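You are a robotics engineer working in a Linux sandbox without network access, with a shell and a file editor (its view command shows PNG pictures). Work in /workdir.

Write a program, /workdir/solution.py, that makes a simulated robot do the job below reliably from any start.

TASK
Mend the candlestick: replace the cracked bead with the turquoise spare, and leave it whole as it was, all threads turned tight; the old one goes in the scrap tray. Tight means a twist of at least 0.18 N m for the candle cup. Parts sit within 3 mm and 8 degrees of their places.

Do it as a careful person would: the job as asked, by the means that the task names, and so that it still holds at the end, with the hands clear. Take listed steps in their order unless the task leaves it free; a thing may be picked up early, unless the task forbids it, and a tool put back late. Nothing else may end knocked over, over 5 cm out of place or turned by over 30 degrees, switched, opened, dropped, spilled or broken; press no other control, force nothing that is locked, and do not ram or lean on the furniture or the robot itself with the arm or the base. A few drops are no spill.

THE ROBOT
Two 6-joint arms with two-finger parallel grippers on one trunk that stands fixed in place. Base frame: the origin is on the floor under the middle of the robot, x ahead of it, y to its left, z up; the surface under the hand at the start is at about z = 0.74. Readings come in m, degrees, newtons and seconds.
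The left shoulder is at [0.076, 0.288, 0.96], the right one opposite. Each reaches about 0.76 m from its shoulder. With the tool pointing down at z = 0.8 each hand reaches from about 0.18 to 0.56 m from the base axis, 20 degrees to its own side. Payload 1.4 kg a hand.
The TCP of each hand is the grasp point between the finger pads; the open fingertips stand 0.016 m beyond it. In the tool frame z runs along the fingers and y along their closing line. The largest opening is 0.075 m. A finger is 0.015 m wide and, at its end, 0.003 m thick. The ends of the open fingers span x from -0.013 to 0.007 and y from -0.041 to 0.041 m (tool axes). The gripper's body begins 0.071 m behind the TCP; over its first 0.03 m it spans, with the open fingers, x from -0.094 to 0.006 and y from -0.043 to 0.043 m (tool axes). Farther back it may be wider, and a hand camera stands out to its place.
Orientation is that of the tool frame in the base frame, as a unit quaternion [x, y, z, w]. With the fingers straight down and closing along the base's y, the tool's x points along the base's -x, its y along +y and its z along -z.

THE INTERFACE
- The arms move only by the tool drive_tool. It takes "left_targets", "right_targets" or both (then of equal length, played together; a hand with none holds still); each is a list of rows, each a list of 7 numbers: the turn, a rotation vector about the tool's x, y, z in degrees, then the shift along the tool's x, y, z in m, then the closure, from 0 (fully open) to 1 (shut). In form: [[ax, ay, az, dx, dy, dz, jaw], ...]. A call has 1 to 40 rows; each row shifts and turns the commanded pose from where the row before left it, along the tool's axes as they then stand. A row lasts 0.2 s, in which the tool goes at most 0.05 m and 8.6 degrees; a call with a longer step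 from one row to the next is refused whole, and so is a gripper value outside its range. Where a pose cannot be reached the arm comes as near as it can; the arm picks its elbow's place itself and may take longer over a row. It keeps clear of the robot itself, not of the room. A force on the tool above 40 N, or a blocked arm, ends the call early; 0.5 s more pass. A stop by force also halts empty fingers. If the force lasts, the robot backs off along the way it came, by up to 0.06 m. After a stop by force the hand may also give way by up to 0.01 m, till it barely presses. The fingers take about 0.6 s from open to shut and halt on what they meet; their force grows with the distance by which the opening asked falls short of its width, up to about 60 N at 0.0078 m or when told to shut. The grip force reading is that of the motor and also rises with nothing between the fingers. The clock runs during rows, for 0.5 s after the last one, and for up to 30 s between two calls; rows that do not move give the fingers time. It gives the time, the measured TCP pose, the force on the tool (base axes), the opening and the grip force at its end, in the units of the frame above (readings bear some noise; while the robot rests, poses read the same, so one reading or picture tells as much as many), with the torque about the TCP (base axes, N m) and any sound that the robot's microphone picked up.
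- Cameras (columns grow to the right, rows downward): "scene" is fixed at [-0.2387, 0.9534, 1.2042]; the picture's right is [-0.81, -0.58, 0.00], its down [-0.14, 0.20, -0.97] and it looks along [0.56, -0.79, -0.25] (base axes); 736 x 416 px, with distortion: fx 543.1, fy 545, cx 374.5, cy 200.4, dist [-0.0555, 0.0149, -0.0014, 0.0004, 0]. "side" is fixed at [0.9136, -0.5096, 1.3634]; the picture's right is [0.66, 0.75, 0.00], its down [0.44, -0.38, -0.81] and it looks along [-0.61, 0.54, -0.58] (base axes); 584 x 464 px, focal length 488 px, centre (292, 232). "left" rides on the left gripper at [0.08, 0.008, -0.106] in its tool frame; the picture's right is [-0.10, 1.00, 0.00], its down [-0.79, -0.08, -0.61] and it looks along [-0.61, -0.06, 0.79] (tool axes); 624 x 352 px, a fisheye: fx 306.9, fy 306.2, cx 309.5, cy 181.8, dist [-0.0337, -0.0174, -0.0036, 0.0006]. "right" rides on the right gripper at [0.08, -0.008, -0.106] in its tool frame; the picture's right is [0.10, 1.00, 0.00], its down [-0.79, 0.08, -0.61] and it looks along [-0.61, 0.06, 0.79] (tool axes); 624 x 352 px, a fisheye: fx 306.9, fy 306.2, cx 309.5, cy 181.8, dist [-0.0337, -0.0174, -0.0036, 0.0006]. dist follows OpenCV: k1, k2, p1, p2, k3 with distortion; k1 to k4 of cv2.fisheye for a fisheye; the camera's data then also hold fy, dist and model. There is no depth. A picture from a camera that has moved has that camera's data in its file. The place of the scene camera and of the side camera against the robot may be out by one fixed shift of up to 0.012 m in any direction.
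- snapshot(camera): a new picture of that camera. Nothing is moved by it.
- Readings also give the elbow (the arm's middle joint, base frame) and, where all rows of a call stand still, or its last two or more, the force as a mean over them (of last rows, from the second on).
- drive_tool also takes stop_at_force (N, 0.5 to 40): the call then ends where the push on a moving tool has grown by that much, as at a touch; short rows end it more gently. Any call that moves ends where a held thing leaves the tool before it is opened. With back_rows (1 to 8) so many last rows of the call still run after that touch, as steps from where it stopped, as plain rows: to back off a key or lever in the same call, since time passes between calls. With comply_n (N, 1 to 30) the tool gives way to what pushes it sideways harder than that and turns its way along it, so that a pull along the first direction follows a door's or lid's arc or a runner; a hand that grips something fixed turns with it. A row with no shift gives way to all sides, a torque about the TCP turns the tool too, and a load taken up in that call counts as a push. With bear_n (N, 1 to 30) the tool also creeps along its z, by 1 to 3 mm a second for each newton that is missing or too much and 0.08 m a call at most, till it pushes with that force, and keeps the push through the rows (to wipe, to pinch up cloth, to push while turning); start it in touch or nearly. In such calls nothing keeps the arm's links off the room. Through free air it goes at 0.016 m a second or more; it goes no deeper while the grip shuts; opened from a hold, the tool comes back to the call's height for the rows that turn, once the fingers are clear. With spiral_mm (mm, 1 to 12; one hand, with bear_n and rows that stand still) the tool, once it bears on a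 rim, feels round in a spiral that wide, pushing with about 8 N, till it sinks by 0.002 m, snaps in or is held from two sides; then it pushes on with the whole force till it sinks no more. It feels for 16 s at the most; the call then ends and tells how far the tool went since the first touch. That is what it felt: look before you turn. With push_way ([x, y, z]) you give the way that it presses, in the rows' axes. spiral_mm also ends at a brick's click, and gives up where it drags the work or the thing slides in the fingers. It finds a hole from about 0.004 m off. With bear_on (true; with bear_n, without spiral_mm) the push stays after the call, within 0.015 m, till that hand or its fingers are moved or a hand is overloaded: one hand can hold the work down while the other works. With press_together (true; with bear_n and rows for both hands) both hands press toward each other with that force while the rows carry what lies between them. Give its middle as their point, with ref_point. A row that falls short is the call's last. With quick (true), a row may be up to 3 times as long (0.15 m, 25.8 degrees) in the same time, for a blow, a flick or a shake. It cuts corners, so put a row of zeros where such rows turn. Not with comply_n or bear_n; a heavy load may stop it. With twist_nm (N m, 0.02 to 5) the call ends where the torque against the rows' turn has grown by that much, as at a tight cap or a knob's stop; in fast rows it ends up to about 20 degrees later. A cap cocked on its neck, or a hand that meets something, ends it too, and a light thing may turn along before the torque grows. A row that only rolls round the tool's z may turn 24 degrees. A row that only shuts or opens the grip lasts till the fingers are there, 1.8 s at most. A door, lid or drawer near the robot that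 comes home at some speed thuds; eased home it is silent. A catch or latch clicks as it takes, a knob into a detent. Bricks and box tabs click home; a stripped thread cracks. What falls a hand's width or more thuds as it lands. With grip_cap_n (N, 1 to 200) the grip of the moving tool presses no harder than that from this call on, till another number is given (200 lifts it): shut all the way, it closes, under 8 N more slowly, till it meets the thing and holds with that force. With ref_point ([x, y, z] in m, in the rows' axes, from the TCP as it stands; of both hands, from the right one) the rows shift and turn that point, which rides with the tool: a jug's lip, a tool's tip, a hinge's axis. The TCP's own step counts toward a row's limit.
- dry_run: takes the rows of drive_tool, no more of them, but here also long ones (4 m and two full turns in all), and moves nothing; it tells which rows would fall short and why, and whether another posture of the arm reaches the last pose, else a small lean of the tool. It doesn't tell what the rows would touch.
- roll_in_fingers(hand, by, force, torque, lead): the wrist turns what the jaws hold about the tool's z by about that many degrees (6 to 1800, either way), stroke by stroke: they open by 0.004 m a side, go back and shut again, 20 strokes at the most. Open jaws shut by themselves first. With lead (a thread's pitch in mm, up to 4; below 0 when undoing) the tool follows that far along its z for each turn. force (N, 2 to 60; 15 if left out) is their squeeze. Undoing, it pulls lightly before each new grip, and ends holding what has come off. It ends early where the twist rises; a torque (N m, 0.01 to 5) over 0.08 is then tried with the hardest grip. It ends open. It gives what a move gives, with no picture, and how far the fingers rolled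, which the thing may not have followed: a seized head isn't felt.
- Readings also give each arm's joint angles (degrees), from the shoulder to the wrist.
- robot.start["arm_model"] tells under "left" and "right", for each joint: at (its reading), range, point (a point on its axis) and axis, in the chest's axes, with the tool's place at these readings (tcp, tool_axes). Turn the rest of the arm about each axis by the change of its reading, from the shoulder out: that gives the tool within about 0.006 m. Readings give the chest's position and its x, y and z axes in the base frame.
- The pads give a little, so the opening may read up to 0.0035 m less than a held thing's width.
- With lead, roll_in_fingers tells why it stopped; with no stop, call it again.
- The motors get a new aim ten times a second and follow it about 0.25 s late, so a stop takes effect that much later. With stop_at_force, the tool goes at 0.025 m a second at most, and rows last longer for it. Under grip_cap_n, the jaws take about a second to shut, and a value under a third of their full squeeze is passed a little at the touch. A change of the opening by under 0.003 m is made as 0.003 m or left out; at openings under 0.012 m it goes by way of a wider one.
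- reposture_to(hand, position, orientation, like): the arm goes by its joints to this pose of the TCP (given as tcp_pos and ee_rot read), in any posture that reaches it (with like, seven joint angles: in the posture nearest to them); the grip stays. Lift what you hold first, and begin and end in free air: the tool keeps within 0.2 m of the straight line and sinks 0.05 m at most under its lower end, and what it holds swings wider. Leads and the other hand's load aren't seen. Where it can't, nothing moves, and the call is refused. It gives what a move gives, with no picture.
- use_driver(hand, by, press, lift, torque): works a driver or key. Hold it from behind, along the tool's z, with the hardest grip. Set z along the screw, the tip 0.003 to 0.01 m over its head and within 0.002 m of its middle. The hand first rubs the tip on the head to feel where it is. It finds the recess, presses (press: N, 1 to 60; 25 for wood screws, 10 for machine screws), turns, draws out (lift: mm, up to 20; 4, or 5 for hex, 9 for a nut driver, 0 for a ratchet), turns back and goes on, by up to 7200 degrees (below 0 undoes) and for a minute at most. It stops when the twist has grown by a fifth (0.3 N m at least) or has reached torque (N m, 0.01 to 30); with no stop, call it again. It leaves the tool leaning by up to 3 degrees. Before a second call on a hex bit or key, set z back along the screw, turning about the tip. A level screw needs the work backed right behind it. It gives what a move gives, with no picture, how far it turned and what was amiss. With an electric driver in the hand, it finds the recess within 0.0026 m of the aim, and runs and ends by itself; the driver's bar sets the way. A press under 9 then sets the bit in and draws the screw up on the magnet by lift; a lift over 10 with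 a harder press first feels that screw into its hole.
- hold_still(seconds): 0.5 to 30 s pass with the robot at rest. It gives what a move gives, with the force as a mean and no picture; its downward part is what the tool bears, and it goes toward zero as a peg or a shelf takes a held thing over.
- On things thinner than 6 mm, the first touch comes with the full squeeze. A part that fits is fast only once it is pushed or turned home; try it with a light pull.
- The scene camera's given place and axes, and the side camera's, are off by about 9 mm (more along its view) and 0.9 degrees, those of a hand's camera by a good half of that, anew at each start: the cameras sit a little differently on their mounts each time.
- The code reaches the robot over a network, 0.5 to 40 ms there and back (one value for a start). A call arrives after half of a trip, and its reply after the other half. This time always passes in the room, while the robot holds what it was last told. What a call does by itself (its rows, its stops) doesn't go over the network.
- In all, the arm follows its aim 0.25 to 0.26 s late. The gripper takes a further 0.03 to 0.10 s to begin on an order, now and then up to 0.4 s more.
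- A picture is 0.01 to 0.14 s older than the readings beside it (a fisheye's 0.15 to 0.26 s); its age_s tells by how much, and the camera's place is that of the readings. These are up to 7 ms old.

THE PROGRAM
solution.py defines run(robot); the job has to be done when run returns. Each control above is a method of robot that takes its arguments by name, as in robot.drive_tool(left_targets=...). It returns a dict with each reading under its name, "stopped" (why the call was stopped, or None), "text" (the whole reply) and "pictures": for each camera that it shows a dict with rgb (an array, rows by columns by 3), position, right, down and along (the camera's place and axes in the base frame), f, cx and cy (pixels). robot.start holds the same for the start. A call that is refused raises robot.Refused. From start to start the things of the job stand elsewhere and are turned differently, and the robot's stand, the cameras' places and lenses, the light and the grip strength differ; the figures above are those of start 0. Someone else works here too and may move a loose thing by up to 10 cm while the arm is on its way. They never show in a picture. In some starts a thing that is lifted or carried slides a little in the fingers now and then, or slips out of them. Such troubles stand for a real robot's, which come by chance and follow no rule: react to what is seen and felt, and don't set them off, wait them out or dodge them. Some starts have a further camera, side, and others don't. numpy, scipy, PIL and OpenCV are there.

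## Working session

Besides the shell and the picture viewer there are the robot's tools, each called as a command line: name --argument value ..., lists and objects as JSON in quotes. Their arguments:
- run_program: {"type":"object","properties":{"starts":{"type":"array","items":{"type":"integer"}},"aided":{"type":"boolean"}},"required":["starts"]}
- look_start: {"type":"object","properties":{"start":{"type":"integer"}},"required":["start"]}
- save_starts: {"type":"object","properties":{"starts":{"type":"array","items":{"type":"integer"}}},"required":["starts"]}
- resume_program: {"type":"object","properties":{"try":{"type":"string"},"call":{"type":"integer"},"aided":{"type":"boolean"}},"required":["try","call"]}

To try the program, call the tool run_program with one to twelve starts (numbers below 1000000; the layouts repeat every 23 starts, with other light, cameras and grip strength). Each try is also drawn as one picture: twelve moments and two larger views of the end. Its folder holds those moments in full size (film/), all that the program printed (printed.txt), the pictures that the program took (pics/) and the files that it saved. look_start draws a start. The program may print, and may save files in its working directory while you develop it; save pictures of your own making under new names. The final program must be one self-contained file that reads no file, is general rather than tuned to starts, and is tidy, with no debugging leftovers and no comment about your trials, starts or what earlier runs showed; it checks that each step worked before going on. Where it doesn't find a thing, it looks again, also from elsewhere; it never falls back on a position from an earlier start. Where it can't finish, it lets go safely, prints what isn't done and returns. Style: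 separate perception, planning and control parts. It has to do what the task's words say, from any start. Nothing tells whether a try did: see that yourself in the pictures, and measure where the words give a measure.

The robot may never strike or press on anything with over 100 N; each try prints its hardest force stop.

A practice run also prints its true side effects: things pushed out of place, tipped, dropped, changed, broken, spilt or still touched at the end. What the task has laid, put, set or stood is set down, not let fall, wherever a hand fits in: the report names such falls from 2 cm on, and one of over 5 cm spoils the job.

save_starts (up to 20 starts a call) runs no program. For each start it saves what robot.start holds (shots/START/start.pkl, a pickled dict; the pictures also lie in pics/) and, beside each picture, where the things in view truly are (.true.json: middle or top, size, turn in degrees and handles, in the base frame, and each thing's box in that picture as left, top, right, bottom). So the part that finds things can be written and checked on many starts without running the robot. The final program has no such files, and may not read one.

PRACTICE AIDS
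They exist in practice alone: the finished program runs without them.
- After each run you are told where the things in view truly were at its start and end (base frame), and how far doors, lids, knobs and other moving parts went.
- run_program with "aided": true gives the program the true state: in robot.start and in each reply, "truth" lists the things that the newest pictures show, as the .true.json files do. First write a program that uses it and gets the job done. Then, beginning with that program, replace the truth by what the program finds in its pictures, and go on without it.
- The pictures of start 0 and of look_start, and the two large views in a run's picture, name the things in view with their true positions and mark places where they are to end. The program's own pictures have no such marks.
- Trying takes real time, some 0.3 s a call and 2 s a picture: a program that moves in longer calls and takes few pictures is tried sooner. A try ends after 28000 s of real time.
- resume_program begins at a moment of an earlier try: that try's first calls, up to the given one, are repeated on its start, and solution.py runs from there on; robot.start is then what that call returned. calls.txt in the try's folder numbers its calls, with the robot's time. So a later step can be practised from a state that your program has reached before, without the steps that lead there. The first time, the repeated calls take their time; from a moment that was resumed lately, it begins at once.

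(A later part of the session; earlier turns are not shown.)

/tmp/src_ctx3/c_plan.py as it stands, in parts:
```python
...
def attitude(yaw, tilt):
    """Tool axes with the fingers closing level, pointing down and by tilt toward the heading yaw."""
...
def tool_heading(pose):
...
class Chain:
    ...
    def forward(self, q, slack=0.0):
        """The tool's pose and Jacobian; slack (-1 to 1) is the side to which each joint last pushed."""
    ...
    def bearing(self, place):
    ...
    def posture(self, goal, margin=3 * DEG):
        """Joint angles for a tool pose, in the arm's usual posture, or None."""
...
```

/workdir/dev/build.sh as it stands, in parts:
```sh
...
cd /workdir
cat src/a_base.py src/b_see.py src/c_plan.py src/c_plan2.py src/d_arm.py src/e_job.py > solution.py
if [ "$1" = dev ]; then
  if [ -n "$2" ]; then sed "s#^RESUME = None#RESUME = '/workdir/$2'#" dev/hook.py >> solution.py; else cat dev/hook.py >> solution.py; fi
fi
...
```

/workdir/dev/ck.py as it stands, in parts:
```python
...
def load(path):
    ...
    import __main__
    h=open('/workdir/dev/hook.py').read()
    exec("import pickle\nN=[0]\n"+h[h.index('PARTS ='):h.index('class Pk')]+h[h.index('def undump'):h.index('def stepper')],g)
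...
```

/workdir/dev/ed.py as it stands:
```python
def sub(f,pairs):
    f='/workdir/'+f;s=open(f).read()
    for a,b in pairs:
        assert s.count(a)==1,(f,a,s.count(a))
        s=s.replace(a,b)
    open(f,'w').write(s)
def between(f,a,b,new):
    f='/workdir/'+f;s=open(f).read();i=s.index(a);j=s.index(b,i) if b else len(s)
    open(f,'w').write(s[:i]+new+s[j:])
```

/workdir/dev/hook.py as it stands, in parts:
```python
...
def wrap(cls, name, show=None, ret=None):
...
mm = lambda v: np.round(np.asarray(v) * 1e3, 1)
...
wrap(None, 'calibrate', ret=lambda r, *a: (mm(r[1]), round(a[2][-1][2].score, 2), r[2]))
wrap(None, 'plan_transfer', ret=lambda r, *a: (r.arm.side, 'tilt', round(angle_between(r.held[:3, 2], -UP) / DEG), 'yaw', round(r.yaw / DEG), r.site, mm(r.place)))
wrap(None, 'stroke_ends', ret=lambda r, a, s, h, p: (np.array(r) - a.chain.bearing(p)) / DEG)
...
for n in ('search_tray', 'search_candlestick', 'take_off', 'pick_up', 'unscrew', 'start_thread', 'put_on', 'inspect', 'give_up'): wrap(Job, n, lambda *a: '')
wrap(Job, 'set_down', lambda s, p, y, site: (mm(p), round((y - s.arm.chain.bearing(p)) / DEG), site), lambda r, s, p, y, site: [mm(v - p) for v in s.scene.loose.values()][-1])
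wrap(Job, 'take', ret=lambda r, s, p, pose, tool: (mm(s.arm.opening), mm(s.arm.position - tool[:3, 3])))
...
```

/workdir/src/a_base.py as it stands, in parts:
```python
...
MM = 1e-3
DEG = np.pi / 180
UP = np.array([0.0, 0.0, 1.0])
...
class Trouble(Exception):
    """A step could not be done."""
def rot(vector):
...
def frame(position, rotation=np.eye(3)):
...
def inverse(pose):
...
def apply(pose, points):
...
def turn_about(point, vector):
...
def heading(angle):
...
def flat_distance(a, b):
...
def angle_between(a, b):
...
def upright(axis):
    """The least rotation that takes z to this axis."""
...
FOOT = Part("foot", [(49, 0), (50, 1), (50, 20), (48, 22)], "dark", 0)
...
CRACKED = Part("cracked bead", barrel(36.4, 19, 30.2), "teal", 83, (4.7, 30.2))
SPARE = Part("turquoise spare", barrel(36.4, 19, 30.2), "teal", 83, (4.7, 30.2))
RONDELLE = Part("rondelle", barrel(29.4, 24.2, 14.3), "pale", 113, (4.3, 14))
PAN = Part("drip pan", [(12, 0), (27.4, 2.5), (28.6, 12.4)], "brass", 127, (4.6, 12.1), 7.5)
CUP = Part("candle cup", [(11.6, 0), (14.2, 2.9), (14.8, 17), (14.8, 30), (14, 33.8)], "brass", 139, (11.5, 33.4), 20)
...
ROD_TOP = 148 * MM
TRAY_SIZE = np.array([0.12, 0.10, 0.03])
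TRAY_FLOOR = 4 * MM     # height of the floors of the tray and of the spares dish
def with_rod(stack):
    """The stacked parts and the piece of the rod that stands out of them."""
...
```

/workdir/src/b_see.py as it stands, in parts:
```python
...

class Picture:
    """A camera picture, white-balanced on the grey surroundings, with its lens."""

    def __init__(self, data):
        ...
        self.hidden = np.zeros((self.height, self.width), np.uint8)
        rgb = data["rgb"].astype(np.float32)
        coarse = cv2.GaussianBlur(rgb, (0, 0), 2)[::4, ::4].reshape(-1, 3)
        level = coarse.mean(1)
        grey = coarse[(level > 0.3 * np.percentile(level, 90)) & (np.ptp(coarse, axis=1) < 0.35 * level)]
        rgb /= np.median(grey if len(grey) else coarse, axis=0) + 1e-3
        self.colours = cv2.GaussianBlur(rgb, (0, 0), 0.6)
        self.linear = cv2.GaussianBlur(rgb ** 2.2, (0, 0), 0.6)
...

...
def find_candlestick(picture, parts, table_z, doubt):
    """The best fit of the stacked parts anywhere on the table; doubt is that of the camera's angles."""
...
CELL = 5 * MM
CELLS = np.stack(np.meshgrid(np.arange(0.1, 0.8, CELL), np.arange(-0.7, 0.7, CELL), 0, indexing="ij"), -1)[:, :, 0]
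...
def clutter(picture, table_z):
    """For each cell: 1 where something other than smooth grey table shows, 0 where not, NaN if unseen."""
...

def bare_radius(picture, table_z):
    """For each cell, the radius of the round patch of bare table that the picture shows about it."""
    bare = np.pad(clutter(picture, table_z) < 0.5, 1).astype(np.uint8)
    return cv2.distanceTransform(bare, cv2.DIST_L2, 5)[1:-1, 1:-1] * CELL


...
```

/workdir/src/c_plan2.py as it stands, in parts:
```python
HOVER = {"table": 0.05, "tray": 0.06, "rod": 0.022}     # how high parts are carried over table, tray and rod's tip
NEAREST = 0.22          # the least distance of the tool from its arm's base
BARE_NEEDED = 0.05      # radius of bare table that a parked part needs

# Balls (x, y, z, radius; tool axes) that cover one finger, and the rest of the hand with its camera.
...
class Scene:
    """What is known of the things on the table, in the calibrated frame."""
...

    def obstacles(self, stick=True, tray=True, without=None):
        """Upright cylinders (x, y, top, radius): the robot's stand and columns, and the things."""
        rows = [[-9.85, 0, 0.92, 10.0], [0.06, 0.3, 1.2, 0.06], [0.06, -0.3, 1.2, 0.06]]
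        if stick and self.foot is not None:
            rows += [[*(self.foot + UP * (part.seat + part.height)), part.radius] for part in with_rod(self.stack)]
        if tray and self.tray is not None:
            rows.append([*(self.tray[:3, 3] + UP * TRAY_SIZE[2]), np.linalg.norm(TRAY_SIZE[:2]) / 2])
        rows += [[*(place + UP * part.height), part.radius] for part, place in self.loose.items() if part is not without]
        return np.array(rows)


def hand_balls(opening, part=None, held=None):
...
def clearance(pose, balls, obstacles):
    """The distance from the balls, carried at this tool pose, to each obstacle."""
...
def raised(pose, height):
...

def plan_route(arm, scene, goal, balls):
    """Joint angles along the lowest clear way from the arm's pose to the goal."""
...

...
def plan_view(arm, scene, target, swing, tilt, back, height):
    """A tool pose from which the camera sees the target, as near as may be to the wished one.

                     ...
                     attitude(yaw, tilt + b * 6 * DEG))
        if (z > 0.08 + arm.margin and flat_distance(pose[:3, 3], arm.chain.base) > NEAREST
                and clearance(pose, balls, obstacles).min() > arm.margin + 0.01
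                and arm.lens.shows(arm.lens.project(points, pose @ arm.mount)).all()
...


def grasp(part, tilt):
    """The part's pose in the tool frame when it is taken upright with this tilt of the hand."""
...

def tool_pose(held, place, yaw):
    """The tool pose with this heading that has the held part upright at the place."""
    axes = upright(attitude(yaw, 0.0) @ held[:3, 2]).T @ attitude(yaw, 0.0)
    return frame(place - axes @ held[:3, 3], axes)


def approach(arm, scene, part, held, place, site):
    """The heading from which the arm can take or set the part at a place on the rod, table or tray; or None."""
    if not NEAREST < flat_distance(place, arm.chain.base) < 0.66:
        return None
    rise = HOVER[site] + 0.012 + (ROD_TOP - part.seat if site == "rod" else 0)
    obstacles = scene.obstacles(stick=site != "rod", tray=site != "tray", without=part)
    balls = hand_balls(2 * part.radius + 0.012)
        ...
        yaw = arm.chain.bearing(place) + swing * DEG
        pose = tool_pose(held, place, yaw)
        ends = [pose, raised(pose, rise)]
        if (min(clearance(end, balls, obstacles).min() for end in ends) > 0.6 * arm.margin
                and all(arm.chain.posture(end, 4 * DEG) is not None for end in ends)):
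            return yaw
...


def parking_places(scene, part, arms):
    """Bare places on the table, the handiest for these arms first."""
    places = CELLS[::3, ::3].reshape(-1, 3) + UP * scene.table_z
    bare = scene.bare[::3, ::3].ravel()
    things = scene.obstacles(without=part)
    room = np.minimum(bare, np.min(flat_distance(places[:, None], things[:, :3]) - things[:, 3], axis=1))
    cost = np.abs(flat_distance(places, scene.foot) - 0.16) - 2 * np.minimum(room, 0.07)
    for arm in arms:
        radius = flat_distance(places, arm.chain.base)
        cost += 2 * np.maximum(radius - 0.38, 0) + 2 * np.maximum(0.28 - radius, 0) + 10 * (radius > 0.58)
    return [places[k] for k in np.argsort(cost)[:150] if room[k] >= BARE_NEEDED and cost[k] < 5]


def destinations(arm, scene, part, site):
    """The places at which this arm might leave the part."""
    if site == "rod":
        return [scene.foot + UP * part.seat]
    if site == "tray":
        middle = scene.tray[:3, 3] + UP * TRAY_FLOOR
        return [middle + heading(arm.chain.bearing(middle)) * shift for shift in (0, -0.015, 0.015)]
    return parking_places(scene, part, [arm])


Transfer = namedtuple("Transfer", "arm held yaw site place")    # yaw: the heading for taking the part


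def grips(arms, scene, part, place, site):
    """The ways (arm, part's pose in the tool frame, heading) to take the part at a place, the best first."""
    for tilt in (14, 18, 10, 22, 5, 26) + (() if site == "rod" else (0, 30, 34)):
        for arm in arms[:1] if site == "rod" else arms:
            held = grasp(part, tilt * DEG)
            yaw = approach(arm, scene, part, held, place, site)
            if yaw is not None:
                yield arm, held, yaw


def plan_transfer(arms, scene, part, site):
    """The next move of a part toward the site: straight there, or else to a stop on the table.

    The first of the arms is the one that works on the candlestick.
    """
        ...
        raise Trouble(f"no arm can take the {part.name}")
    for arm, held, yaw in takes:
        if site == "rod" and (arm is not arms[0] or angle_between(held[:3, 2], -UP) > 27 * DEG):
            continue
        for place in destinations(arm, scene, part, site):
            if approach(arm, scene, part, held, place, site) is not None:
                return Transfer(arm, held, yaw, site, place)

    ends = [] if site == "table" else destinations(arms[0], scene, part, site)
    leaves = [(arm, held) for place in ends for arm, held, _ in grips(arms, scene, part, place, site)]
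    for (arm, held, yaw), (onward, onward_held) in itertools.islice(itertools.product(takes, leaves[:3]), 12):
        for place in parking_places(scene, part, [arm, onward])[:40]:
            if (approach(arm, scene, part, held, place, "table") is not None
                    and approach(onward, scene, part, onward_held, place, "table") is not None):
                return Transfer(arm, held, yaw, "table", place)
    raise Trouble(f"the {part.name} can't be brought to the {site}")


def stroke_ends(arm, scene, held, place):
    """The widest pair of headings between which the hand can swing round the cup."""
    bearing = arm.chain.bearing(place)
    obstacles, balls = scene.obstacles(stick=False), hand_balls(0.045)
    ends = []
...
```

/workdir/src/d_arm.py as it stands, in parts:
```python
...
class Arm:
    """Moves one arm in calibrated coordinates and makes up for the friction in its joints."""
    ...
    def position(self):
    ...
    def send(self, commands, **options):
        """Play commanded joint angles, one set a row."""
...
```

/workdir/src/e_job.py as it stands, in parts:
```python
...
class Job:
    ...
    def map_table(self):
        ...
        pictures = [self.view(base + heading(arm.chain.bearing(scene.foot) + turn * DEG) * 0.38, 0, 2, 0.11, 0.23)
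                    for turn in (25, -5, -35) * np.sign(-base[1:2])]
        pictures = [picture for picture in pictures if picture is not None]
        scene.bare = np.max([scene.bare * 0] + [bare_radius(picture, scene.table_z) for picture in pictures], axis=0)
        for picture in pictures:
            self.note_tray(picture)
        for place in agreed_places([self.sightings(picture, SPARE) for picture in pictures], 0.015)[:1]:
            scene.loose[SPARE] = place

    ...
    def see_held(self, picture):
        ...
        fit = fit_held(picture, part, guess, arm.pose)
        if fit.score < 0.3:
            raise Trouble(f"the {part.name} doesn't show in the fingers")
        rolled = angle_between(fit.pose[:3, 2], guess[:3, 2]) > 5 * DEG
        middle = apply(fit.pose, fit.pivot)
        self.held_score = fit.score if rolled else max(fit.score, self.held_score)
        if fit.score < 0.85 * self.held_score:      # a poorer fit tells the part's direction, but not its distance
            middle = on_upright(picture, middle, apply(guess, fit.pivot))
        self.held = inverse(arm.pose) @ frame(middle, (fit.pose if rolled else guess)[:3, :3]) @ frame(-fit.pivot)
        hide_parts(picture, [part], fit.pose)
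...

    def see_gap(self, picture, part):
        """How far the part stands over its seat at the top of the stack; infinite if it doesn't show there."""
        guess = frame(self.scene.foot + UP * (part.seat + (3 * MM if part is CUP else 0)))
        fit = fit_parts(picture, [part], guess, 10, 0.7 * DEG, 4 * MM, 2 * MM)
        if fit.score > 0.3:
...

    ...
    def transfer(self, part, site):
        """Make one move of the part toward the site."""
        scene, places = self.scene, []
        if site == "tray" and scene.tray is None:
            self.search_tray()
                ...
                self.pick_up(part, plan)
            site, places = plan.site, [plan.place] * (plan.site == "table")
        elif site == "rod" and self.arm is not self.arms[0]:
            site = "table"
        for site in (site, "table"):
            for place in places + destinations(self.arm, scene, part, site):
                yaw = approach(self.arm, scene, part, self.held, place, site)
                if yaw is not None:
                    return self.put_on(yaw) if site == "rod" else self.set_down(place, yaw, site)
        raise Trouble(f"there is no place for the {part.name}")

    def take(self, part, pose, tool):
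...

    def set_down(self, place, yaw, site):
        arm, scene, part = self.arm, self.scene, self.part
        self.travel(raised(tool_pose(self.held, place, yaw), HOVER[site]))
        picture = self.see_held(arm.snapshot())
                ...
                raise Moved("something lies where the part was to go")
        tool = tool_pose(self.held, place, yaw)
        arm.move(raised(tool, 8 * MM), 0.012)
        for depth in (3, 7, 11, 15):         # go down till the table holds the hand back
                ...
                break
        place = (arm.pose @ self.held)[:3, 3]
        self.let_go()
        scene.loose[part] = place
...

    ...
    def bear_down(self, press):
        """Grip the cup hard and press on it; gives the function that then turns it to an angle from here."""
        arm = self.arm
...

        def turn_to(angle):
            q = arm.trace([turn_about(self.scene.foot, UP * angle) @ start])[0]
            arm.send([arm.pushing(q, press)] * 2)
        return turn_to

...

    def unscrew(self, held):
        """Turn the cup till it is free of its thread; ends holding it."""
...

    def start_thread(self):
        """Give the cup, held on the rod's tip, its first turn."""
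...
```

```bash
cd /workdir && cat > /tmp/e2.py <<'E'
import sys; sys.path.insert(0,'/workdir/dev')
from ed import *
sub('src/b_see.py',[('''        rgb = data["rgb"].astype(np.float32)
        coarse = cv2.GaussianBlur(rgb, (0, 0), 2)[::4, ::4].reshape(-1, 3)
        level = coarse.mean(1)
        grey = coarse[(level > 0.3 * np.percentile(level, 90)) & (np.ptp(coarse, axis=1) < 0.35 * level)]
        rgb /= np.median(grey if len(grey) else coarse, axis=0) + 1e-3
''','''        rgb = data["rgb"].astype(np.float32)
        rgb /= commonest_grey(rgb)
'''),
('''class Picture:
''','''def commonest_grey(rgb):
    """The colour that the table and the walls have in this picture."""
    pixels = cv2.GaussianBlur(rgb, (0, 0), 2)[::4, ::4].reshape(-1, 3) + 1
    level, tint = pixels.mean(1), np.log(pixels[:, ::2] / pixels[:, 1:2])
    weights = np.minimum(level / np.percentile(level, 75), 1) ** 2
    counts, edges, _ = np.histogram2d(*tint.T, 50, [[-0.5, 0.5]] * 2, weights=weights)
    peak = np.unravel_index(np.argmax(cv2.GaussianBlur(counts, (0, 0), 1.2)), counts.shape)
    grey = (np.linalg.norm(tint - edges[list(peak)] - 0.01, axis=1) < 0.07) & (level > 0.3 * np.percentile(level, 90))
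    return np.median(pixels[grey] if grey.any() else pixels, axis=0)


class Picture:
'''),
('''def bare_radius(picture, table_z):
    """For each cell, the radius of the round patch of bare table that the picture shows about it."""
    bare = np.pad(clutter(picture, table_z) < 0.5, 1).astype(np.uint8)
    return cv2.distanceTransform(bare, cv2.DIST_L2, 5)[1:-1, 1:-1] * CELL
''','''def bare_radius(picture, table_z, known):
    """For each cell, the radius of the round patch of bare table that the picture shows about it.

    Smooth grey counts as table only where it hangs together with the cells known to be on the table.
    """
    smooth = clutter(picture, table_z) < 0.5
    patches = cv2.connectedComponents(smooth.astype(np.uint8), connectivity=4)[1]
    bare = np.pad(np.isin(patches, patches[smooth & known]), 1).astype(np.uint8)
    return cv2.distanceTransform(bare, cv2.DIST_L2, 5)[1:-1, 1:-1] * CELL
''')])

sub('src/c_plan2.py',[
('''NEAREST = 0.22          # the least distance of the tool from its arm's base
BARE_NEEDED = 0.05      # radius of bare table that a parked part needs
''','''LEANS = {"table": [0], "rod": [0], "tray": [0, -12, 12, -24, 22, -34]}      # degrees; scrap needn't stand upright
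'''),
('''    def obstacles(self, stick=True, tray=True, without=None):
        """Upright cylinders (x, y, top, radius): the robot's stand and columns, and the things."""
''','''    def note_bare(self, picture):
        known = (self.bare > 0.03) | (flat_distance(CELLS, self.foot) < FOOT.radius + 0.03)
        self.bare = np.maximum(self.bare, bare_radius(picture, self.table_z, known))

    def obstacles(self, stick=True, without=None):
        """Upright cylinders (x, y, top, radius): the robot's stand and columns, the things and the tray's rim."""
'''),
('''        if tray and self.tray is not None:
            rows.append([*(self.tray[:3, 3] + UP * TRAY_SIZE[2]), np.linalg.norm(TRAY_SIZE[:2]) / 2])
''','''        if self.tray is not None:
            rim = [[x, y, 2] for x in np.linspace(-1, 1, 7) for y in np.linspace(-1, 1, 7) if max(abs(x), abs(y)) == 1]
            rows += [[*post, 4 * MM] for post in apply(self.tray, rim * TRAY_SIZE / 2)]
'''),
('''def plan_route(''','''def cramped(arm, pose):
    """Whether the wrist would come too close to the arm's own base."""
    return flat_distance(apply(pose, -0.2 * UP), arm.chain.base) < 0.17


def plan_route('''),
('''and flat_distance(pose[:3, 3], arm.chain.base) > NEAREST
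''','''and not cramped(arm, pose)
'''),
('''def tool_pose(held, place, yaw):
    """The tool pose with this heading that has the held part upright at the place."""
    axes = upright(attitude(yaw, 0.0) @ held[:3, 2]).T @ attitude(yaw, 0.0)
    return frame(place - axes @ held[:3, 3], axes)
''','''def tool_pose(held, place, yaw, lean=0.0):
    """The tool pose with this heading that has the held part upright at the place; a bead may be leaned there."""
    axes = upright(attitude(yaw, 0.0) @ held[:3, 2]).T @ attitude(yaw, 0.0)
    leaning = turn_about(place + UP * CRACKED.waist, np.cross(heading(yaw), UP) * lean)
    return leaning @ frame(place - axes @ held[:3, 3], axes)
'''),
('''def approach(arm, scene, part, held, place, site):''','''def approach(arm, scene, part, held, place, site, lean=0.0):'''),
('''    if not NEAREST < flat_distance(place, arm.chain.base) < 0.66:''','''    if flat_distance(place, arm.chain.base) > 0.66:'''),
('''stick=site != "rod", tray=site != "tray", without=part)''','''stick=site != "rod", without=part)'''),
('''        pose = tool_pose(held, place, yaw)
        ends = [pose, raised(pose, rise)]
        if (min(clearance(end, balls, obstacles).min() for end in ends) > 0.6 * arm.margin
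                and all(''','''        pose = tool_pose(held, place, yaw, lean)
        ends = [pose, raised(pose, rise)]
        if (min(clearance(end, balls, obstacles).min() for end in ends) > NEAR_MISS and not cramped(arm, pose)
                and all('''),
('''LEANS =''','''NEAR_MISS = 0.011       # the least distance of the hand from other things where it takes or leaves a part
LEANS ='''),
])
between('src/c_plan2.py','def parking_places(','def grips(','''def parking_places(scene, part, arms):
    """Bare places on the table, the handiest for these arms first."""
    places = CELLS[::4, ::4].reshape(-1, 3) + UP * scene.table_z
    things = scene.obstacles(without=part)
    room = np.min(flat_distance(places[:, None], things[:, :3]) - things[:, 3], axis=1)
    room = np.minimum(room, scene.bare[::4, ::4].ravel())
    cost = np.abs(flat_distance(places, scene.foot) - 0.16) - 2 * np.minimum(room, 0.07) - 30 * np.minimum(room, 0.05)
    usable = room > part.radius + 0.018
    for arm in arms:
        radius = flat_distance(places, arm.chain.base)
        cost += 2 * np.maximum(radius - 0.38, 0) + 2 * np.maximum(0.28 - radius, 0)
        usable &= (radius > 0.22) & (radius < 0.58)
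    return list(places[usable][np.argsort(cost[usable])[:80]])


def destinations(arm, scene, part, site):
    """The places at which this arm might leave the part."""
    if site == "rod":
        return [scene.foot + UP * part.seat]
    if site == "tray":
        middle = scene.tray[:3, 3] + UP * TRAY_FLOOR
        return [middle + heading(arm.chain.bearing(middle)) * shift for shift in (0, -0.012, 0.012)]
    return parking_places(scene, part, [arm])


Leaving = namedtuple("Leaving", "site place yaw lean")
Transfer = namedtuple("Transfer", "arm held yaw leaving")       # yaw: the heading for taking the part


def plan_leaving(arm, scene, part, held, site, places=None):
    """The best way in which this arm can leave the part at the site, or None."""
    for lean in np.radians(LEANS[site]):
        for place in destinations(arm, scene, part, site) if places is None else places:
            yaw = approach(arm, scene, part, held, place, site, lean)
            if yaw is not None:
                return Leaving(site, place, yaw, lean)
    return None


''')
between('src/c_plan2.py','''    for arm, held, yaw in takes:
        if site == "rod" and''','def stroke_ends(','''    for arm, held, yaw in takes:
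        if site != "rod" or (arm is arms[0] and angle_between(held[:3, 2], -UP) < 27 * DEG):
            leaving = plan_leaving(arm, scene, part, held, site)
            if leaving is not None:
                return Transfer(arm, held, yaw, leaving)

    if site == "rod":
        onward_arms = arms[:1]
    else:
        onward_arms = [arm for arm in arms if site == "tray" and plan_leaving(arm, scene, part, takes[0][1], site)]
    for onward, (arm, held, yaw) in itertools.product(onward_arms, takes[:4]):
        stops = (place for place in parking_places(scene, part, [arm, onward])
                 if any(approach(onward, scene, part, grasp(part, tilt * DEG), place, "table") is not None
                        for tilt in (14, 22)))
        leaving = plan_leaving(arm, scene, part, held, "table", stops)
        if leaving is not None:
            return Transfer(arm, held, yaw, leaving)
    raise Trouble(f"the {part.name} can't be brought to the {site}")


''')

sub('src/e_job.py',[
('''        scene.bare = np.max([scene.bare * 0] + [bare_radius(picture, scene.table_z) for picture in pictures], axis=0)
        for picture in pictures:
''','''        for picture in pictures:
            scene.note_bare(picture)
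'''),
('''for turn in (25, -5, -35) *''','''for turn in (-5, 25, -35, -60) *'''),
('''        scene, places = self.scene, []
''','''        scene, stops = self.scene, None
'''),
('''            site, places = plan.site, [plan.place] * (plan.site == "table")
''','''            site = plan.leaving.site
            stops = [plan.leaving.place] if site == "table" else None
'''),
('''        for site in (site, "table"):
            for place in places + destinations(self.arm, scene, part, site):
                yaw = approach(self.arm, scene, part, self.held, place, site)
                if yaw is not None:
                    return self.put_on(yaw) if site == "rod" else self.set_down(place, yaw, site)
        raise Trouble(f"there is no place for the {part.name}")
''','''        leaving = (plan_leaving(self.arm, scene, part, self.held, site, stops)
                   or plan_leaving(self.arm, scene, part, self.held, "table"))
        if leaving is None:
            raise Trouble(f"there is no place for the {part.name}")
        if leaving.site == "rod":
            self.put_on(leaving.yaw)
        else:
            self.set_down(*leaving)
'''),
('''    def set_down(self, place, yaw, site):''','''    def set_down(self, site, place, yaw, lean):'''),
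('''raised(tool_pose(self.held, place, yaw), HOVER[site]))''','''raised(tool_pose(self.held, place, yaw, lean), HOVER[site]))'''),
('''        tool = tool_pose(self.held, place, yaw)
        arm.move(raised(tool, 8 * MM), 0.012)''','''        tool = tool_pose(self.held, place, yaw, lean)
        arm.move(raised(tool, 8 * MM), 0.012)'''),
('''        place = (arm.pose @ self.held)[:3, 3]
        self.let_go()''','''        place = apply(arm.pose @ self.held, UP * part.waist) - UP * part.waist
        self.let_go()'''),
('''        if fit.score < 0.3:
            raise Trouble(f"the {part.name} doesn't show in the fingers")
        rolled = angle_between(fit.pose[:3, 2], guess[:3, 2]) > 5 * DEG
        middle = apply(fit.pose, fit.pivot)
''','''        rolled = angle_between(fit.pose[:3, 2], guess[:3, 2]) > 5 * DEG
        middle = apply(fit.pose, fit.pivot)
        as_before = not rolled and np.linalg.norm(middle - apply(guess, fit.pivot)) < 2 * MM
        if fit.score < (0.12 if as_before else 0.3):
            raise Trouble(f"the {part.name} doesn't show in the fingers")
'''),
('''    def see_gap(self, picture, part):
        """How far the part stands over its seat at the top of the stack; infinite if it doesn't show there."""
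        guess = frame(self.scene.foot + UP * (part.seat + (3 * MM if part is CUP else 0)))
''','''    def see_gap(self, picture, part, lifted=0.0):
        """How far the part stands over its seat at the top of the stack; infinite if it doesn't show there."""
        guess = frame(self.scene.foot + UP * (part.seat + (3 * MM if part is CUP else 0) + lifted))
'''),
('''gives the function that then turns it to an angle from here."""''','''gives the function that then turns it through angles counted from here."""'''),
('''        def turn_to(angle):
            q = arm.trace([turn_about(self.scene.foot, UP * angle) @ start])[0]
            arm.send([arm.pushing(q, press)] * 2)
''','''        def turn_to(*angles):
            path = arm.trace([turn_about(self.scene.foot, UP * angle) @ start for angle in angles])
            arm.send([arm.pushing(q, press) for q in path + path[-1:]])
'''),
])
between('src/e_job.py','''    def unscrew(self, held):''','''    def start_thread(self):''','''    def lift_cup(self, gap):
        """Pull gently on the gripped cup, which stood this far over its seat; tells whether it came off."""
        arm, scene = self.arm, self.scene
        arm.grip(CARRY_GRIP)
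        height = arm.position[2]
        arm.bring_to(height + 6 * MM)
        lifted = self.see_gap(arm.snapshot(), CUP, 3 * MM + arm.position[2] - height)
        if lifted - self.seated_gap < gap + 2 * MM:
            arm.bring_to(height)
            return False
        pose = frame(scene.foot + UP * (CUP.seat + min(lifted, gap + arm.position[2] - height + 2 * MM)))
        self.part, self.held, self.held_score = CUP, inverse(arm.pose) @ pose, 0.8
        return True

    def unscrew(self, held):
        """Turn the cup till it is free of its thread; ends holding it."""
        arm, scene = self.arm, self.scene
        low, high = stroke_ends(arm, scene, held, scene.foot + UP * CUP.seat)
        lead = PITCH * (high - low) / (2 * np.pi)
        gaps, still_to_turn = [], 1.7 * MM      # counted from where the cup is nearly off
        for _ in range(int(12 * MM / lead)):
            gaps.append(self.line_up(held, low))
            turn = high - tool_heading(arm.pose)
            if gaps[-1] < 4 * MM:
                self.bear_down(PRESS)(*np.linspace(0, turn, 28)[1:])
                arm.relax()
            else:
                arm.grip(TURN_GRIP)
                arm.swing(scene.foot, turn, lead)
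            still_to_turn -= lead * (gaps[-1] > 4.8 * MM)
            if still_to_turn < 0:
                if self.lift_cup(max(gaps[-3:])):
                    return
                still_to_turn = 0.6 * MM
            arm.set_opening(0.045)
        raise Trouble("the candle cup doesn't come off")

''')
sub('dev/hook.py',[("r.site, mm(r.place)))","r.leaving.site, mm(r.leaving.place)))"),
("wrap(Job, 'set_down', lambda s, p, y, site: (mm(p), round((y - s.arm.chain.bearing(p)) / DEG), site), lambda r, s, p, y, site:","wrap(Arm, 'bring_to', lambda s, h: mm(h - s.position[2]), lambda r, s, h: (mm(h - s.position[2]), mm(s.position), s.force))\nwrap(Job, 'set_down', lambda s, site, p, y, l: (mm(p), round((y - s.arm.chain.bearing(p)) / DEG), round(l / DEG), site), lambda r, s, site, p, y, l:")])
E
python3 /tmp/e2.py; sh dev/build.sh dev; grep -n "NEAREST\|BARE_NEEDED\|tray=" src/*.py; sed -n 1,8p src/b_see.py
cat > dev/t2.py <<'E'
from dev.show import *
from dev.lay import L
import time,types
S=src();globals().update({k:v for k,v in S.items() if k[0]!='_'});np.set_printoptions(precision=2,suppress=True,linewidth=200)
def rehearse(arms,sc,o,jobs=None):
    def go(a,pose,part=None,held=None):
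        try: a.q=plan_route(a,sc,pose,hand_balls(.05,part,held))[-1]
        except Trouble:
            b=hand_balls(.05,part,held)
            print(a.side,a.position,pose[:3,3],np.degrees(a.q),np.degrees(a.chain.posture(pose,0)),'\n',clearance(a.pose,b,sc.obstacles()).min()*1e3,clearance(pose,b,sc.obstacles()).min()*1e3);raise
    for part,site in jobs or ((CUP,'table'),(PAN,'table'),(RONDELLE,'table'),(CRACKED,'tray'),(SPARE,'rod'),(RONDELLE,'rod'),(PAN,'rod'),(CUP,'rod')):
        for k in range(4):
            on=part in sc.stack;srcp=sc.foot+UP*part.seat if on else sc.loose[part]
            p=plan_transfer(arms,sc,part,site);a=p.arm;l=p.leaving
            tilt=angle_between(p.held[:3,2],-UP)/DEG
            go(a,raised(tool_pose(p.held,srcp,p.yaw),max(ROD_TOP-part.seat,part.height)+.012 if on else HOVER["table"]))
            if part is CUP and on: o.append(str(((np.array(stroke_ends(a,sc,p.held,srcp))-a.chain.bearing(srcp))/DEG).round()))
            if on: sc.stack.pop();a.q=a.trace([tool_pose(p.held,sc.foot+UP*(ROD_TOP+HOVER["rod"]),p.yaw)])[-1]
            else: del sc.loose[part]
            go(a,tool_pose(p.held,sc.foot+UP*(ROD_TOP+HOVER["rod"]),l.yaw) if l.site=='rod' else raised(tool_pose(p.held,l.place,l.yaw,l.lean),HOVER[l.site]),part,p.held)
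            if l.site=='rod': sc.stack.append(part)
            else: sc.loose[part]=l.place
            sw=[round((v-a.chain.bearing(w))/DEG) for v,w in((p.yaw,srcp),(l.yaw,l.place))]
            o.append(f"{part.name.split()[-1][:3]}:{a.side[0]}{tilt:.0f}"+(f"{sw}" if any(sw) else '')+(f"L{l.lean/DEG:.0f}" if l.lean else '')+(f"{l.place[:2]}" if l.site=='table' else ''))
            if l.site==site: break
if __name__=='__main__':
  for s in (map(int,sys.argv[1:]) if sys.argv[1:] else range(23)):
    t0=time.time()
    d=pickle.load(open(f'shots/{s}/start.pkl','rb'));T=L[s];r=types.SimpleNamespace(start=d)
    arms=[Arm(r,h) for h in('left','right')];sc=Scene();sc.foot=np.r_[T['candlestick foot']['centre'][:2],.74]
    arms.sort(key=lambda a:flat_distance(a.chain.base,sc.foot));o=[arms[0].side[0]]
    try:
        for a in arms:
            n=0
            for k,(sw,t,b,h) in enumerate(CALIBRATION_VIEWS):
                a.calibrated=k>3
                p=plan_view(a,sc,sc.foot+UP*.065,sw*DEG,t*DEG,b,h)
                if p is not None: a.q=plan_route(a,sc,p,hand_balls(.05))[-1];n+=1
            o.append(n)
        tr=T.get('scrap tray',dict(centre=[.603,.079],yaw=-113));sc.tray=frame([*tr['centre'][:2],.74],rot(UP*tr['yaw']*DEG));sc.loose[SPARE]=np.r_[T['turquoise spare']['centre'][:2],.744]
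        sc.bare=np.minimum(.1,CELLS[...,0]-max(.16,sc.foot[0]-.17))
        T=dict(T,tr=dict(tr,size=[.12,.1]))
        for n in('spares dish','candlestick leaflet','tr'):
            if n in T:
                t=T[n];v=np.abs((CELLS-[*t['centre'][:2],0])@rot(UP*t['yaw']*DEG))[...,:2]-np.array(t['size'][:2])/2
                sc.bare=np.minimum(sc.bare,np.linalg.norm(np.maximum(v,0),axis=-1)-.01)
        rehearse(arms,sc,o)
    except Trouble as e: o.append('!!'+str(e))
    print(s,*o,f'{time.time()-t0:.0f}s')
E
python3 -m dev.t2 2>&1 | cut -c1-230
```

```text
# ======================================================================================
# Perception
# ======================================================================================

Fit = namedtuple("Fit", "pose pivot information score count")


0 l 7 7 [-75.  75.] cup:l14[0.3  0.16] pan:l14[0.3  0.02] ron:l14[ 0.3  -0.06] bea:l14 spa:r14[ 0.36 -0.1 ] spa:l14 ron:l14 pan:l14 cup:l14 1s
1 r 7 7 [-75.  75.] cup:r14[ 0.4 -0.2] pan:r14[ 0.38 -0.1 ] ron:r14[ 0.38 -0.02] bea:r14[0, -30] spa:r14 ron:r14 pan:r14 cup:r14 1s
2 r 7 7 [-75.  75.] cup:r14[0.24 0.04] pan:r14[ 0.42 -0.14] ron:r14[0, 15][ 0.22 -0.04] bea:r14[0, -30]L22 spa:r14 ron:r14[15, 0] pan:r14 cup:r14 1s
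3 r 7 7 [-75.  75.] cup:r14[ 0.32 -0.2 ] pan:r14[ 0.32 -0.02] ron:r14[ 0.32 -0.12] bea:r14[0.32 0.06] bea:l14 spa:r14 ron:r14 pan:r14 cup:r14 2s
4 r 7 7 [-75.  75.] cup:r14[ 0.38 -0.1 ] pan:r14[ 0.36 -0.3 ] ron:r14[ 0.36 -0.18] bea:r14[0, 45] spa:r14 ron:r14 pan:r14 cup:r14 1s
5 r 7 7 [-75.  75.] cup:r14[ 0.38 -0.2 ] pan:r14[ 0.36 -0.08] ron:r14[0.36 0.  ] bea:r14L12 spa:r14 ron:r14 pan:r14 cup:r14 1s
6 r 7 7 [-75.  75.] cup:r14[ 0.38 -0.18] pan:r14[ 0.36 -0.1 ] ron:r14[ 0.44 -0.22] bea:r22[0, -15]L22 spa:r14 ron:r14 pan:r14 cup:r14 2s
7 r 7 7 [-75.  75.] cup:r14[ 0.36 -0.16] pan:r14[ 0.34 -0.08] ron:r14[ 0.44 -0.16] bea:r18[0, -15]L22 spa:r14 ron:r14 pan:r14 cup:r14 2s
8 r 7 7 [-75.  75.] cup:r14[ 0.26 -0.06] pan:r14[ 0.34 -0.04] ron:r14[0, 15][0.24 0.02] bea:r14 spa:r14 ron:r14[15, 0] pan:r14 cup:r14 1s
9 r 7 7 [-75.  75.] cup:r14[ 0.36 -0.22] pan:r14[ 0.34 -0.14] ron:r14[ 0.34 -0.04] bea:r14[0.34 0.04] bea:l14 spa:r14 ron:r14 pan:r14 cup:r14 1s
10 r 7 7 [-75.  75.] cup:r14[ 0.36 -0.16] pan:r14[ 0.36 -0.08] ron:r14[0.36 0.  ] bea:r14[0, -15]L22 spa:r14 ron:r14 pan:r14 cup:r14 1s
11 r 7 7 [-75.  75.] cup:r14[ 0.44 -0.28] pan:r14[0, 15][ 0.24 -0.04] ron:r14[ 0.36 -0.26] bea:r14 spa:r14 ron:r14 pan:r14[15, 0] cup:r14 1s
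12 r 7 7 [-75.  75.] cup:r14[ 0.3 -0.1] pan:r14[ 0.36 -0.4 ] ron:r14[ 0.38 -0.12] bea:r14[0, -30] spa:r14 ron:r14 pan:r14 cup:r14 1s
13 l 7 7 [-75.  75.] cup:l14[0.42 0.2 ] pan:l14[0.34 0.2 ] ron:l14[0.28 0.12] bea:l14[0, 80]L-24 spa:l18 ron:l14 pan:l14 cup:l14 1s
14 r 7 7 [-75.  75.] cup:r14[ 0.38 -0.3 ] pan:r14[ 0.38 -0.1 ] ron:r14[ 0.38 -0.22] bea:r14 spa:r14 ron:r14 pan:r14 cup:r14 1s
15 r 7 7 [-75.  75.] cup:r14[ 0.42 -0.4 ] pan:r14[ 0.4  -0.14] ron:r14[ 0.4  -0.32] bea:r14[ 0.4  -0.04] bea:l14L12 spa:r14 ron:r14 pan:r14 cup:r14 2s
16 l 7 7 [-75.  75.] cup:l14[0.3  0.12] pan:l14[0, -30][0.3  0.04] ron:l14[0.4  0.12] bea:l14 spa:r14[ 0.3  -0.06] spa:l14 ron:l14 pan:l14[15, 0] cup:l14 1s
17 r 7 7 [-75.  75.] cup:r14[ 0.38 -0.24] pan:r14[ 0.36 -0.16] ron:r14[ 0.36 -0.06] bea:r18L22 spa:r14 ron:r14 pan:r14 cup:r14 2s
18 r 7 7 [-75.  75.] cup:r14[0.24 0.04] pan:r14[ 0.32 -0.24] ron:r14[0, 15][ 0.22 -0.04] bea:r14[0, -15]L12 spa:r14 ron:r14[15, 0] pan:r14 cup:r14 1s
19 r 7 7 [-75.  75.] cup:r14[ 0.42 -0.26] pan:r14[0, 15][ 0.4  -0.14] ron:r14[ 0.4  -0.06] bea:r14L22 spa:r14 ron:r14 pan:r14 cup:r14 1s
20 r 7 7 [-75.  75.] cup:r14[ 0.4 -0.3] pan:r14[ 0.36 -0.06] ron:r14[ 0.36 -0.22] bea:r14[0.36 0.04] bea:l14L12 spa:r14 ron:r14 pan:r14 cup:r14 1s
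21 r 7 7 [-75.  75.] cup:r14[ 0.34 -0.04] pan:r14[ 0.3  -0.12] ron:r14[ 0.32 -0.32] bea:r14[0, -15] spa:r14 ron:r14 pan:r14 cup:r14 1s
22 r 7 7 [-75.  75.] cup:r14[0, 15][0.22 0.04] pan:r14[0.3  0.04] ron:r14[0, 15][ 0.22 -0.04] bea:r14[0.26 0.12] bea:l14[-15, 0] spa:r14 ron:r14[15, 0] pan:r14 cup:r14[15, 0] 2s
```

```bash
cd /workdir && grep -vE "see_gap|fit_held" runs/030_start158/notes.txt | sed -n '/cracked bead tray/,/transfer candle cup rod/p' | cut -c1-150 | grep -v "miss ->" | head -70; grep -B12 -A3 "has been moved" runs/030_start143/notes.txt | cut -c1-150
```

```text
[238] ===== transfer cracked bead tray cpu 12
[238]   plan_transfer -> ('right', 'tilt', 14, 'yaw', 20, 'table', ([370. ,  20. , 752.2]))
[238]   plan_transfer -> ('right', 'tilt', 14, 'yaw', 20, 'table', ([370. ,  20. , 752.2]))
[238]   take_off 
[247]     take -> ((34.3), ([ 0.1, -0.1,  0.1]))
[249]   set_down (([370. ,  20. , 752.2]), 0, 'table')
[254]     let_go (([-67.1, 183.2,  -2.3]), ([-1.5, -1.2, -0.6]))
[258]   set_down -> [ 1.3  0.3 -2.9]
[258] ===== transfer cracked bead tray cpu 14
[258]   plan_transfer -> ('left', 'tilt', 14, 'yaw', -42, 'tray', ([565.6, 154.2, 756.2]))
[259]   calibrate_arm left
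[270]       fit_mount -> ((0.82), ([-5.8, -2.8,  6.3]))
[272]     calibrate -> (([ 471.1, -167.2,  743.8]), (0.83), ([0.2]))
[274]     calibrate -> (([ 476.3, -170.9,  744.7]), (0.84), ([0.1, 0.1]))
[276]     calibrate -> (([ 475.6, -171. ,  745.4]), (0.8), ([0.2, 0.2, 0.3]))
[278]     calibrate -> (([ 478. , -171.8,  741.6]), (0.79), ([0.2, 0.4, 0.3, 0.4]))
[280]     calibrate -> (([ 477.7, -171.9,  744.2]), (0.83), ([0.3, 0.4, 0.4, 0.4, 0.2]))
[282]     calibrate -> (([ 477.3, -171.5,  745. ]), (0.83), ([0.3, 0.5, 0.4, 0.4, 0.2, 0.3]))
[284]     calibrate -> (([ 476.4, -171.2,  746.8]), (0.84), ([0.3, 0.4, 0.4, 0.5, 0.2, 0.3, 0.4]))
[284]   calibrate_arm -> [-0.  -0.4 -0.4 -1.  -0.5 -1.3  0.2 -0.8  0. ]
[284]   plan_transfer -> ('left', 'tilt', 22, 'yaw', -40, 'tray', ([565.6, 154.1, 756.2]))
[284]   pick_up 
[291]     take -> ((34.3), ([-0.5,  0.2,  0.5]))
[293]   set_down (([565.6, 154.1, 756.2]), 0, 'tray')
[295]   set_down RAISED Moved the tray is a little way off
[295] ===== transfer cracked bead tray cpu 17
[295]   set_down (([560.7, 134.6, 756.2]), 0, 'tray')
[300]     let_go (([122.5, 296.2,   2.7]), ([-1.8,  0.9,  1.3]))
[304]   set_down -> [-0.7 -1.5 -3.3]
[304] ===== transfer turquoise spare rod cpu 18
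[304]   plan_transfer -> ('right', 'tilt', 14, 'yaw', -7, 'rod', ([ 438.3, -162.2,  835.2]))
[305]   plan_transfer -> ('right', 'tilt', 14, 'yaw', -7, 'rod', ([ 438.3, -162.2,  835.2]))
[305]   pick_up 
[308]   pick_up RAISED Moved the turquoise spare is a little way off
[308] ===== transfer turquoise spare rod cpu 18
[308]   plan_transfer -> ('right', 'tilt', 14, 'yaw', -6, 'rod', ([ 438.3, -162.2,  835.2]))
[308]   plan_transfer -> ('right', 'tilt', 14, 'yaw', -6, 'rod', ([ 438.3, -162.2,  835.2]))
[308]   pick_up 
[318]     take -> ((34.5), ([-0.4, -0.6,  0.3]))
[320]   put_on 
[329]     thread -> False
[338]     thread -> True
[343]     let_go (([-1.4, -1. , 84.1]), ([2.3, 0.5, 3. ]))
[347] ===== transfer rondelle rod cpu 20
[347]   plan_transfer -> ('right', 'tilt', 14, 'yaw', 38, 'rod', ([ 441. , -161.4,  865.2]))
[347]   plan_transfer -> ('right', 'tilt', 14, 'yaw', 38, 'rod', ([ 441. , -161.4,  865.2]))
[347]   pick_up 
[355]     take -> ((27.0), ([ 0.7, -0.2,  0. ]))
[357]   put_on 
[382]     thread -> True
[384]     let_go (([  1.5,   0.7, 114. ]), ([ 2.8, -0.2,  0.3]))
[388] ===== transfer drip pan rod cpu 22
[388]   plan_transfer -> ('right', 'tilt', 14, 'yaw', -17, 'rod', ([ 439.6, -161.6,  879.2]))
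[388]   plan_transfer -> ('right', 'tilt', 14, 'yaw', -17, 'rod', ([ 439.6, -161.6,  879.2]))
[388]   pick_up 
[391]     search drip pan
[396]     search -> [ 390.4 -475.4  752. ]
[396]   pick_up RAISED Moved the drip pan wasn't in its place
[396] ===== transfer drip pan rod cpu 22
[396]   plan_transfer -> ('right', 'tilt', 14, 'yaw', -28, 'rod', ([ 439.6, -161.6,  879.2]))
[396]   plan_transfer -> ('right', 'tilt', 14, 'yaw', -28, 'rod', ([ 439.6, -161.6,  879.2]))
[396]   pick_up 
[404]     take -> ((54.5), ([-0.3, -0.4,  1.3]))
[406]   put_on 
[414]     thread -> True
[416]     let_go (([  0. ,   0.4, 127.8]), ([0.2, 0.4, 0.6]))
[420] ===== transfer candle cup rod cpu 24
[228]   set_down (([435.1, 123.8, 750.7]), 0, 'tray')
[230]       fit_held -> ((0.45), ([-1.1,  0.3,  1.5]), 0)
[232]     let_go (([-57. , 252.9,   5.1]), ([6.8, 6. , 1.5]))
[236]   set_down -> [ 3.3  0.6 -0.4]
[236] ===== transfer turquoise spare rod cpu 15
[236]   plan_transfer -> ('right', 'tilt', 14, 'yaw', -2, 'rod', ([ 493.9, -128.7,  829.7]))
[236]   plan_transfer -> ('right', 'tilt', 14, 'yaw', -2, 'rod', ([ 493.9, -128.7,  829.7]))
[236]   pick_up 
[249]     take -> ((34.3), ([-0.5,  0.2,  0.8]))
[251]       fit_held -> ((0.85), ([-0.1,  0.4,  0.9]), 0)
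[251]   put_on 
[253]           fit_held -> ((0.61), ([ 0.5, -0.1, -0.7]), 0)
[253]         see_candlestick RAISED Moved the candlestick has been moved
[253] ===== transfer turquoise spare rod cpu 16
[253]   put_on 
[255]           fit_held -> ((0.65), ([ 0.2, -0. , -0.2]), 0)
```

```bash
cd /workdir && cat > dev/v5.py <<'E'
from dev.show import *
S=src();globals().update({k:v for k,v in S.items() if k[0]!='_'});np.set_printoptions(precision=1,suppress=True,linewidth=200)
R=Run(S,sys.argv[1])
for l in R.L:
    if int(sys.argv[2])<=l['n']<=int(sys.argv[3]):
        e,p=R.get(l['n']);st=with_rod([R.P[n] for n in e['stack']])
        f=find_candlestick(p,st,e['foot'][2],1*DEG)
        print(e['tag'],e['tool'][:3,3]*1e3,None if f is None else (apply(f.pose,f.pivot)*1e3,round(f.score,2),round(f.count)))
E
python3 -m dev.v5 030_start143 215 256
```

```text
218 set_down [ 411.1 -221.9  816.8] None
221 take_off [ 491.2 -132.2  930.9] (array([ 494.2, -129.7,  818.6]), np.float64(0.8), 167)
223 take_off [ 491.2 -130.5  850.9] (array([ 494.9, -129. ,  819.5]), np.float64(0.66), 270)
228 take_off [ 492.5 -129.6  935.1] (array([ 494.4, -128.5,  818.6]), np.float64(0.78), 137)
230 set_down [431.4 124.6 830.6] None
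236 set_down [434.9 119.6 833.8] None
239 pick_up [ 438.7 -316.2  819. ] (array([ 495.3, -143.7,  821. ]), np.float64(0.77), 224)
241 pick_up [ 443.7 -314.8  789.6] (array([ 494.9, -142.8,  821.1]), np.float64(0.74), 215)
251 pick_up [ 442.  -312.9  820.3] (array([ 495.4, -142.5,  820.5]), np.float64(0.76), 224)
253 miss [ 490.7 -129.3  941.5] (array([ 495.8, -142.9,  819.6]), np.float64(0.79), 161)
255 miss [ 493.3 -142.3  935. ] (array([ 495.7, -142.2,  819. ]), np.float64(0.8), 177)
```

```bash
cd /workdir && sed -n '236,241p' runs/030_start143/calls.txt | cut -c1-200; cat > dev/v6.py <<'E'
from dev.ck import *
np.set_printoptions(precision=0,suppress=True,linewidth=200)
S,job=load('runs/030_start143/ck236.pkl');globals().update({k:v for k,v in S.items() if k[0]!='_'});sc=job.scene;a=job.arm
p=plan_transfer(job.arms,sc,SPARE,'rod');goal=raised(tool_pose(p.held,sc.loose[SPARE],p.yaw),.05);b=hand_balls(a.opening)
obs=sc.obstacles()[3:9]
for q in plan_route(a,sc,goal,b):
    T=a.chain.forward(q)[0];c=clearance(T,b,obs);k=np.argmin([clearance(T,b[i:i+1],obs).min() for i in range(len(b))])
    print(T[:3,3]*1e3,np.degrees(q),c*1e3,k)
E
python3 -m dev.v6; ls runs/030_start143/film
```

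```text
236 453.9 s snapshot
237 460.1 s drive_tool
238 461.2 s drive_tool
239 461.2 s snapshot
240 463.0 s drive_tool
241 463.0 s snapshot
[424. 106. 834.] [48. 59. 51. 51. 89.  2.] [175. 194. 195. 174. 178.  80.] 5
[412.  93. 834.] [48. 54. 62. 46. 89.  2.] [166. 186. 187. 166. 172.  91.] 5
[400.  80. 834.] [48. 49. 70. 42. 89.  2.] [159. 178. 180. 159. 165. 104.] 5
[389.  67. 834.] [48. 45. 78. 38. 89.  2.] [152. 171. 174. 153. 160. 118.] 5
[377.  54. 834.] [48. 41. 85. 36. 88.  2.] [147. 166. 168. 148. 155. 133.] 5
[365.  41. 834.] [48. 37. 91. 33. 88.  2.] [143. 161. 164. 145. 153. 148.] 6
[354.  28. 834.] [48. 34. 97. 31. 88.  2.] [140. 158. 161. 143. 152. 164.] 6
[368.  10. 834.] [45. 33. 97. 31. 89.  2.] [119. 138. 139. 120. 131. 164.] 5
[381.  -9. 834.] [42. 33. 98. 31. 89.  2.] [ 99. 118. 119.  98. 109. 168.] 7
[393. -29. 834.] [39. 33. 98. 32. 89.  2.] [ 80.  98. 100.  76.  86. 172.] 7
[404. -48. 834.] [36. 32. 99. 32. 89.  2.] [ 65.  79.  81.  57.  64. 174.] 7
[413. -69. 834.] [33. 32. 99. 32. 89.  2.] [ 55.  63.  64.  40.  44. 180.] 7
[422. -89. 834.] [30. 32. 99. 33. 89.  2.] [ 50.  52.  50.  27.  27. 189.] 8
[ 429. -110.  834.] [ 27.  31. 100.  33.  89.   2.] [ 49.  46.  43.  19.  18. 200.] 8
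[ 435. -130.  834.] [ 24.  31. 100.  33.  89.   2.] [ 49.  47.  44.  21.  22. 213.] 6
[ 440. -151.  834.] [ 21.  31. 101.  34.  89.   2.] [ 51.  53.  51.  30.  27. 228.] 11
[ 444. -172.  834.] [ 18.  30. 101.  34.  89.   2.] [ 50.  51.  49.  27.  28. 244.] 1
[ 447. -194.  834.] [ 15.  30. 102.  34.  89.   2.] [ 51.  55.  54.  32.  30. 261.] 12
[ 448. -214.  834.] [ 12.  30. 102.  35.  89.   2.] [ 56.  65.  65.  42.  40. 279.] 12
[ 449. -235.  834.] [  9.  29. 103.  35.  90.   2.] [ 65.  78.  79.  56.  56. 298.] 2
[ 448. -256.  834.] [  7.  29. 103.  35.  90.   2.] [ 77.  94.  95.  72.  75. 317.] 2
[ 446. -276.  834.] [  4.  29. 104.  36.  90.   2.] [ 92. 110. 112.  90.  95. 336.] 2
[ 443. -296.  834.] [  1.  28. 104.  36.  90.   2.] [109. 128. 129. 108. 116. 356.] 2
[ 440. -316.  834.] [ -2.  28. 104.  36.  90.   2.] [126. 144. 146. 128. 137. 375.] 1
[ 440. -316.  820.] [ -2.  30. 106.  34.  90.   2.] [120. 138. 141. 124. 134. 373.] 1
00_0s.png
01_35s.png
02_72s.png
03_107s.png
04_159s.png
05_234s.png
06_301s.png
07_419s.png
08_577s.png
09_718s.png
10_840s.png
11_951s.png
```

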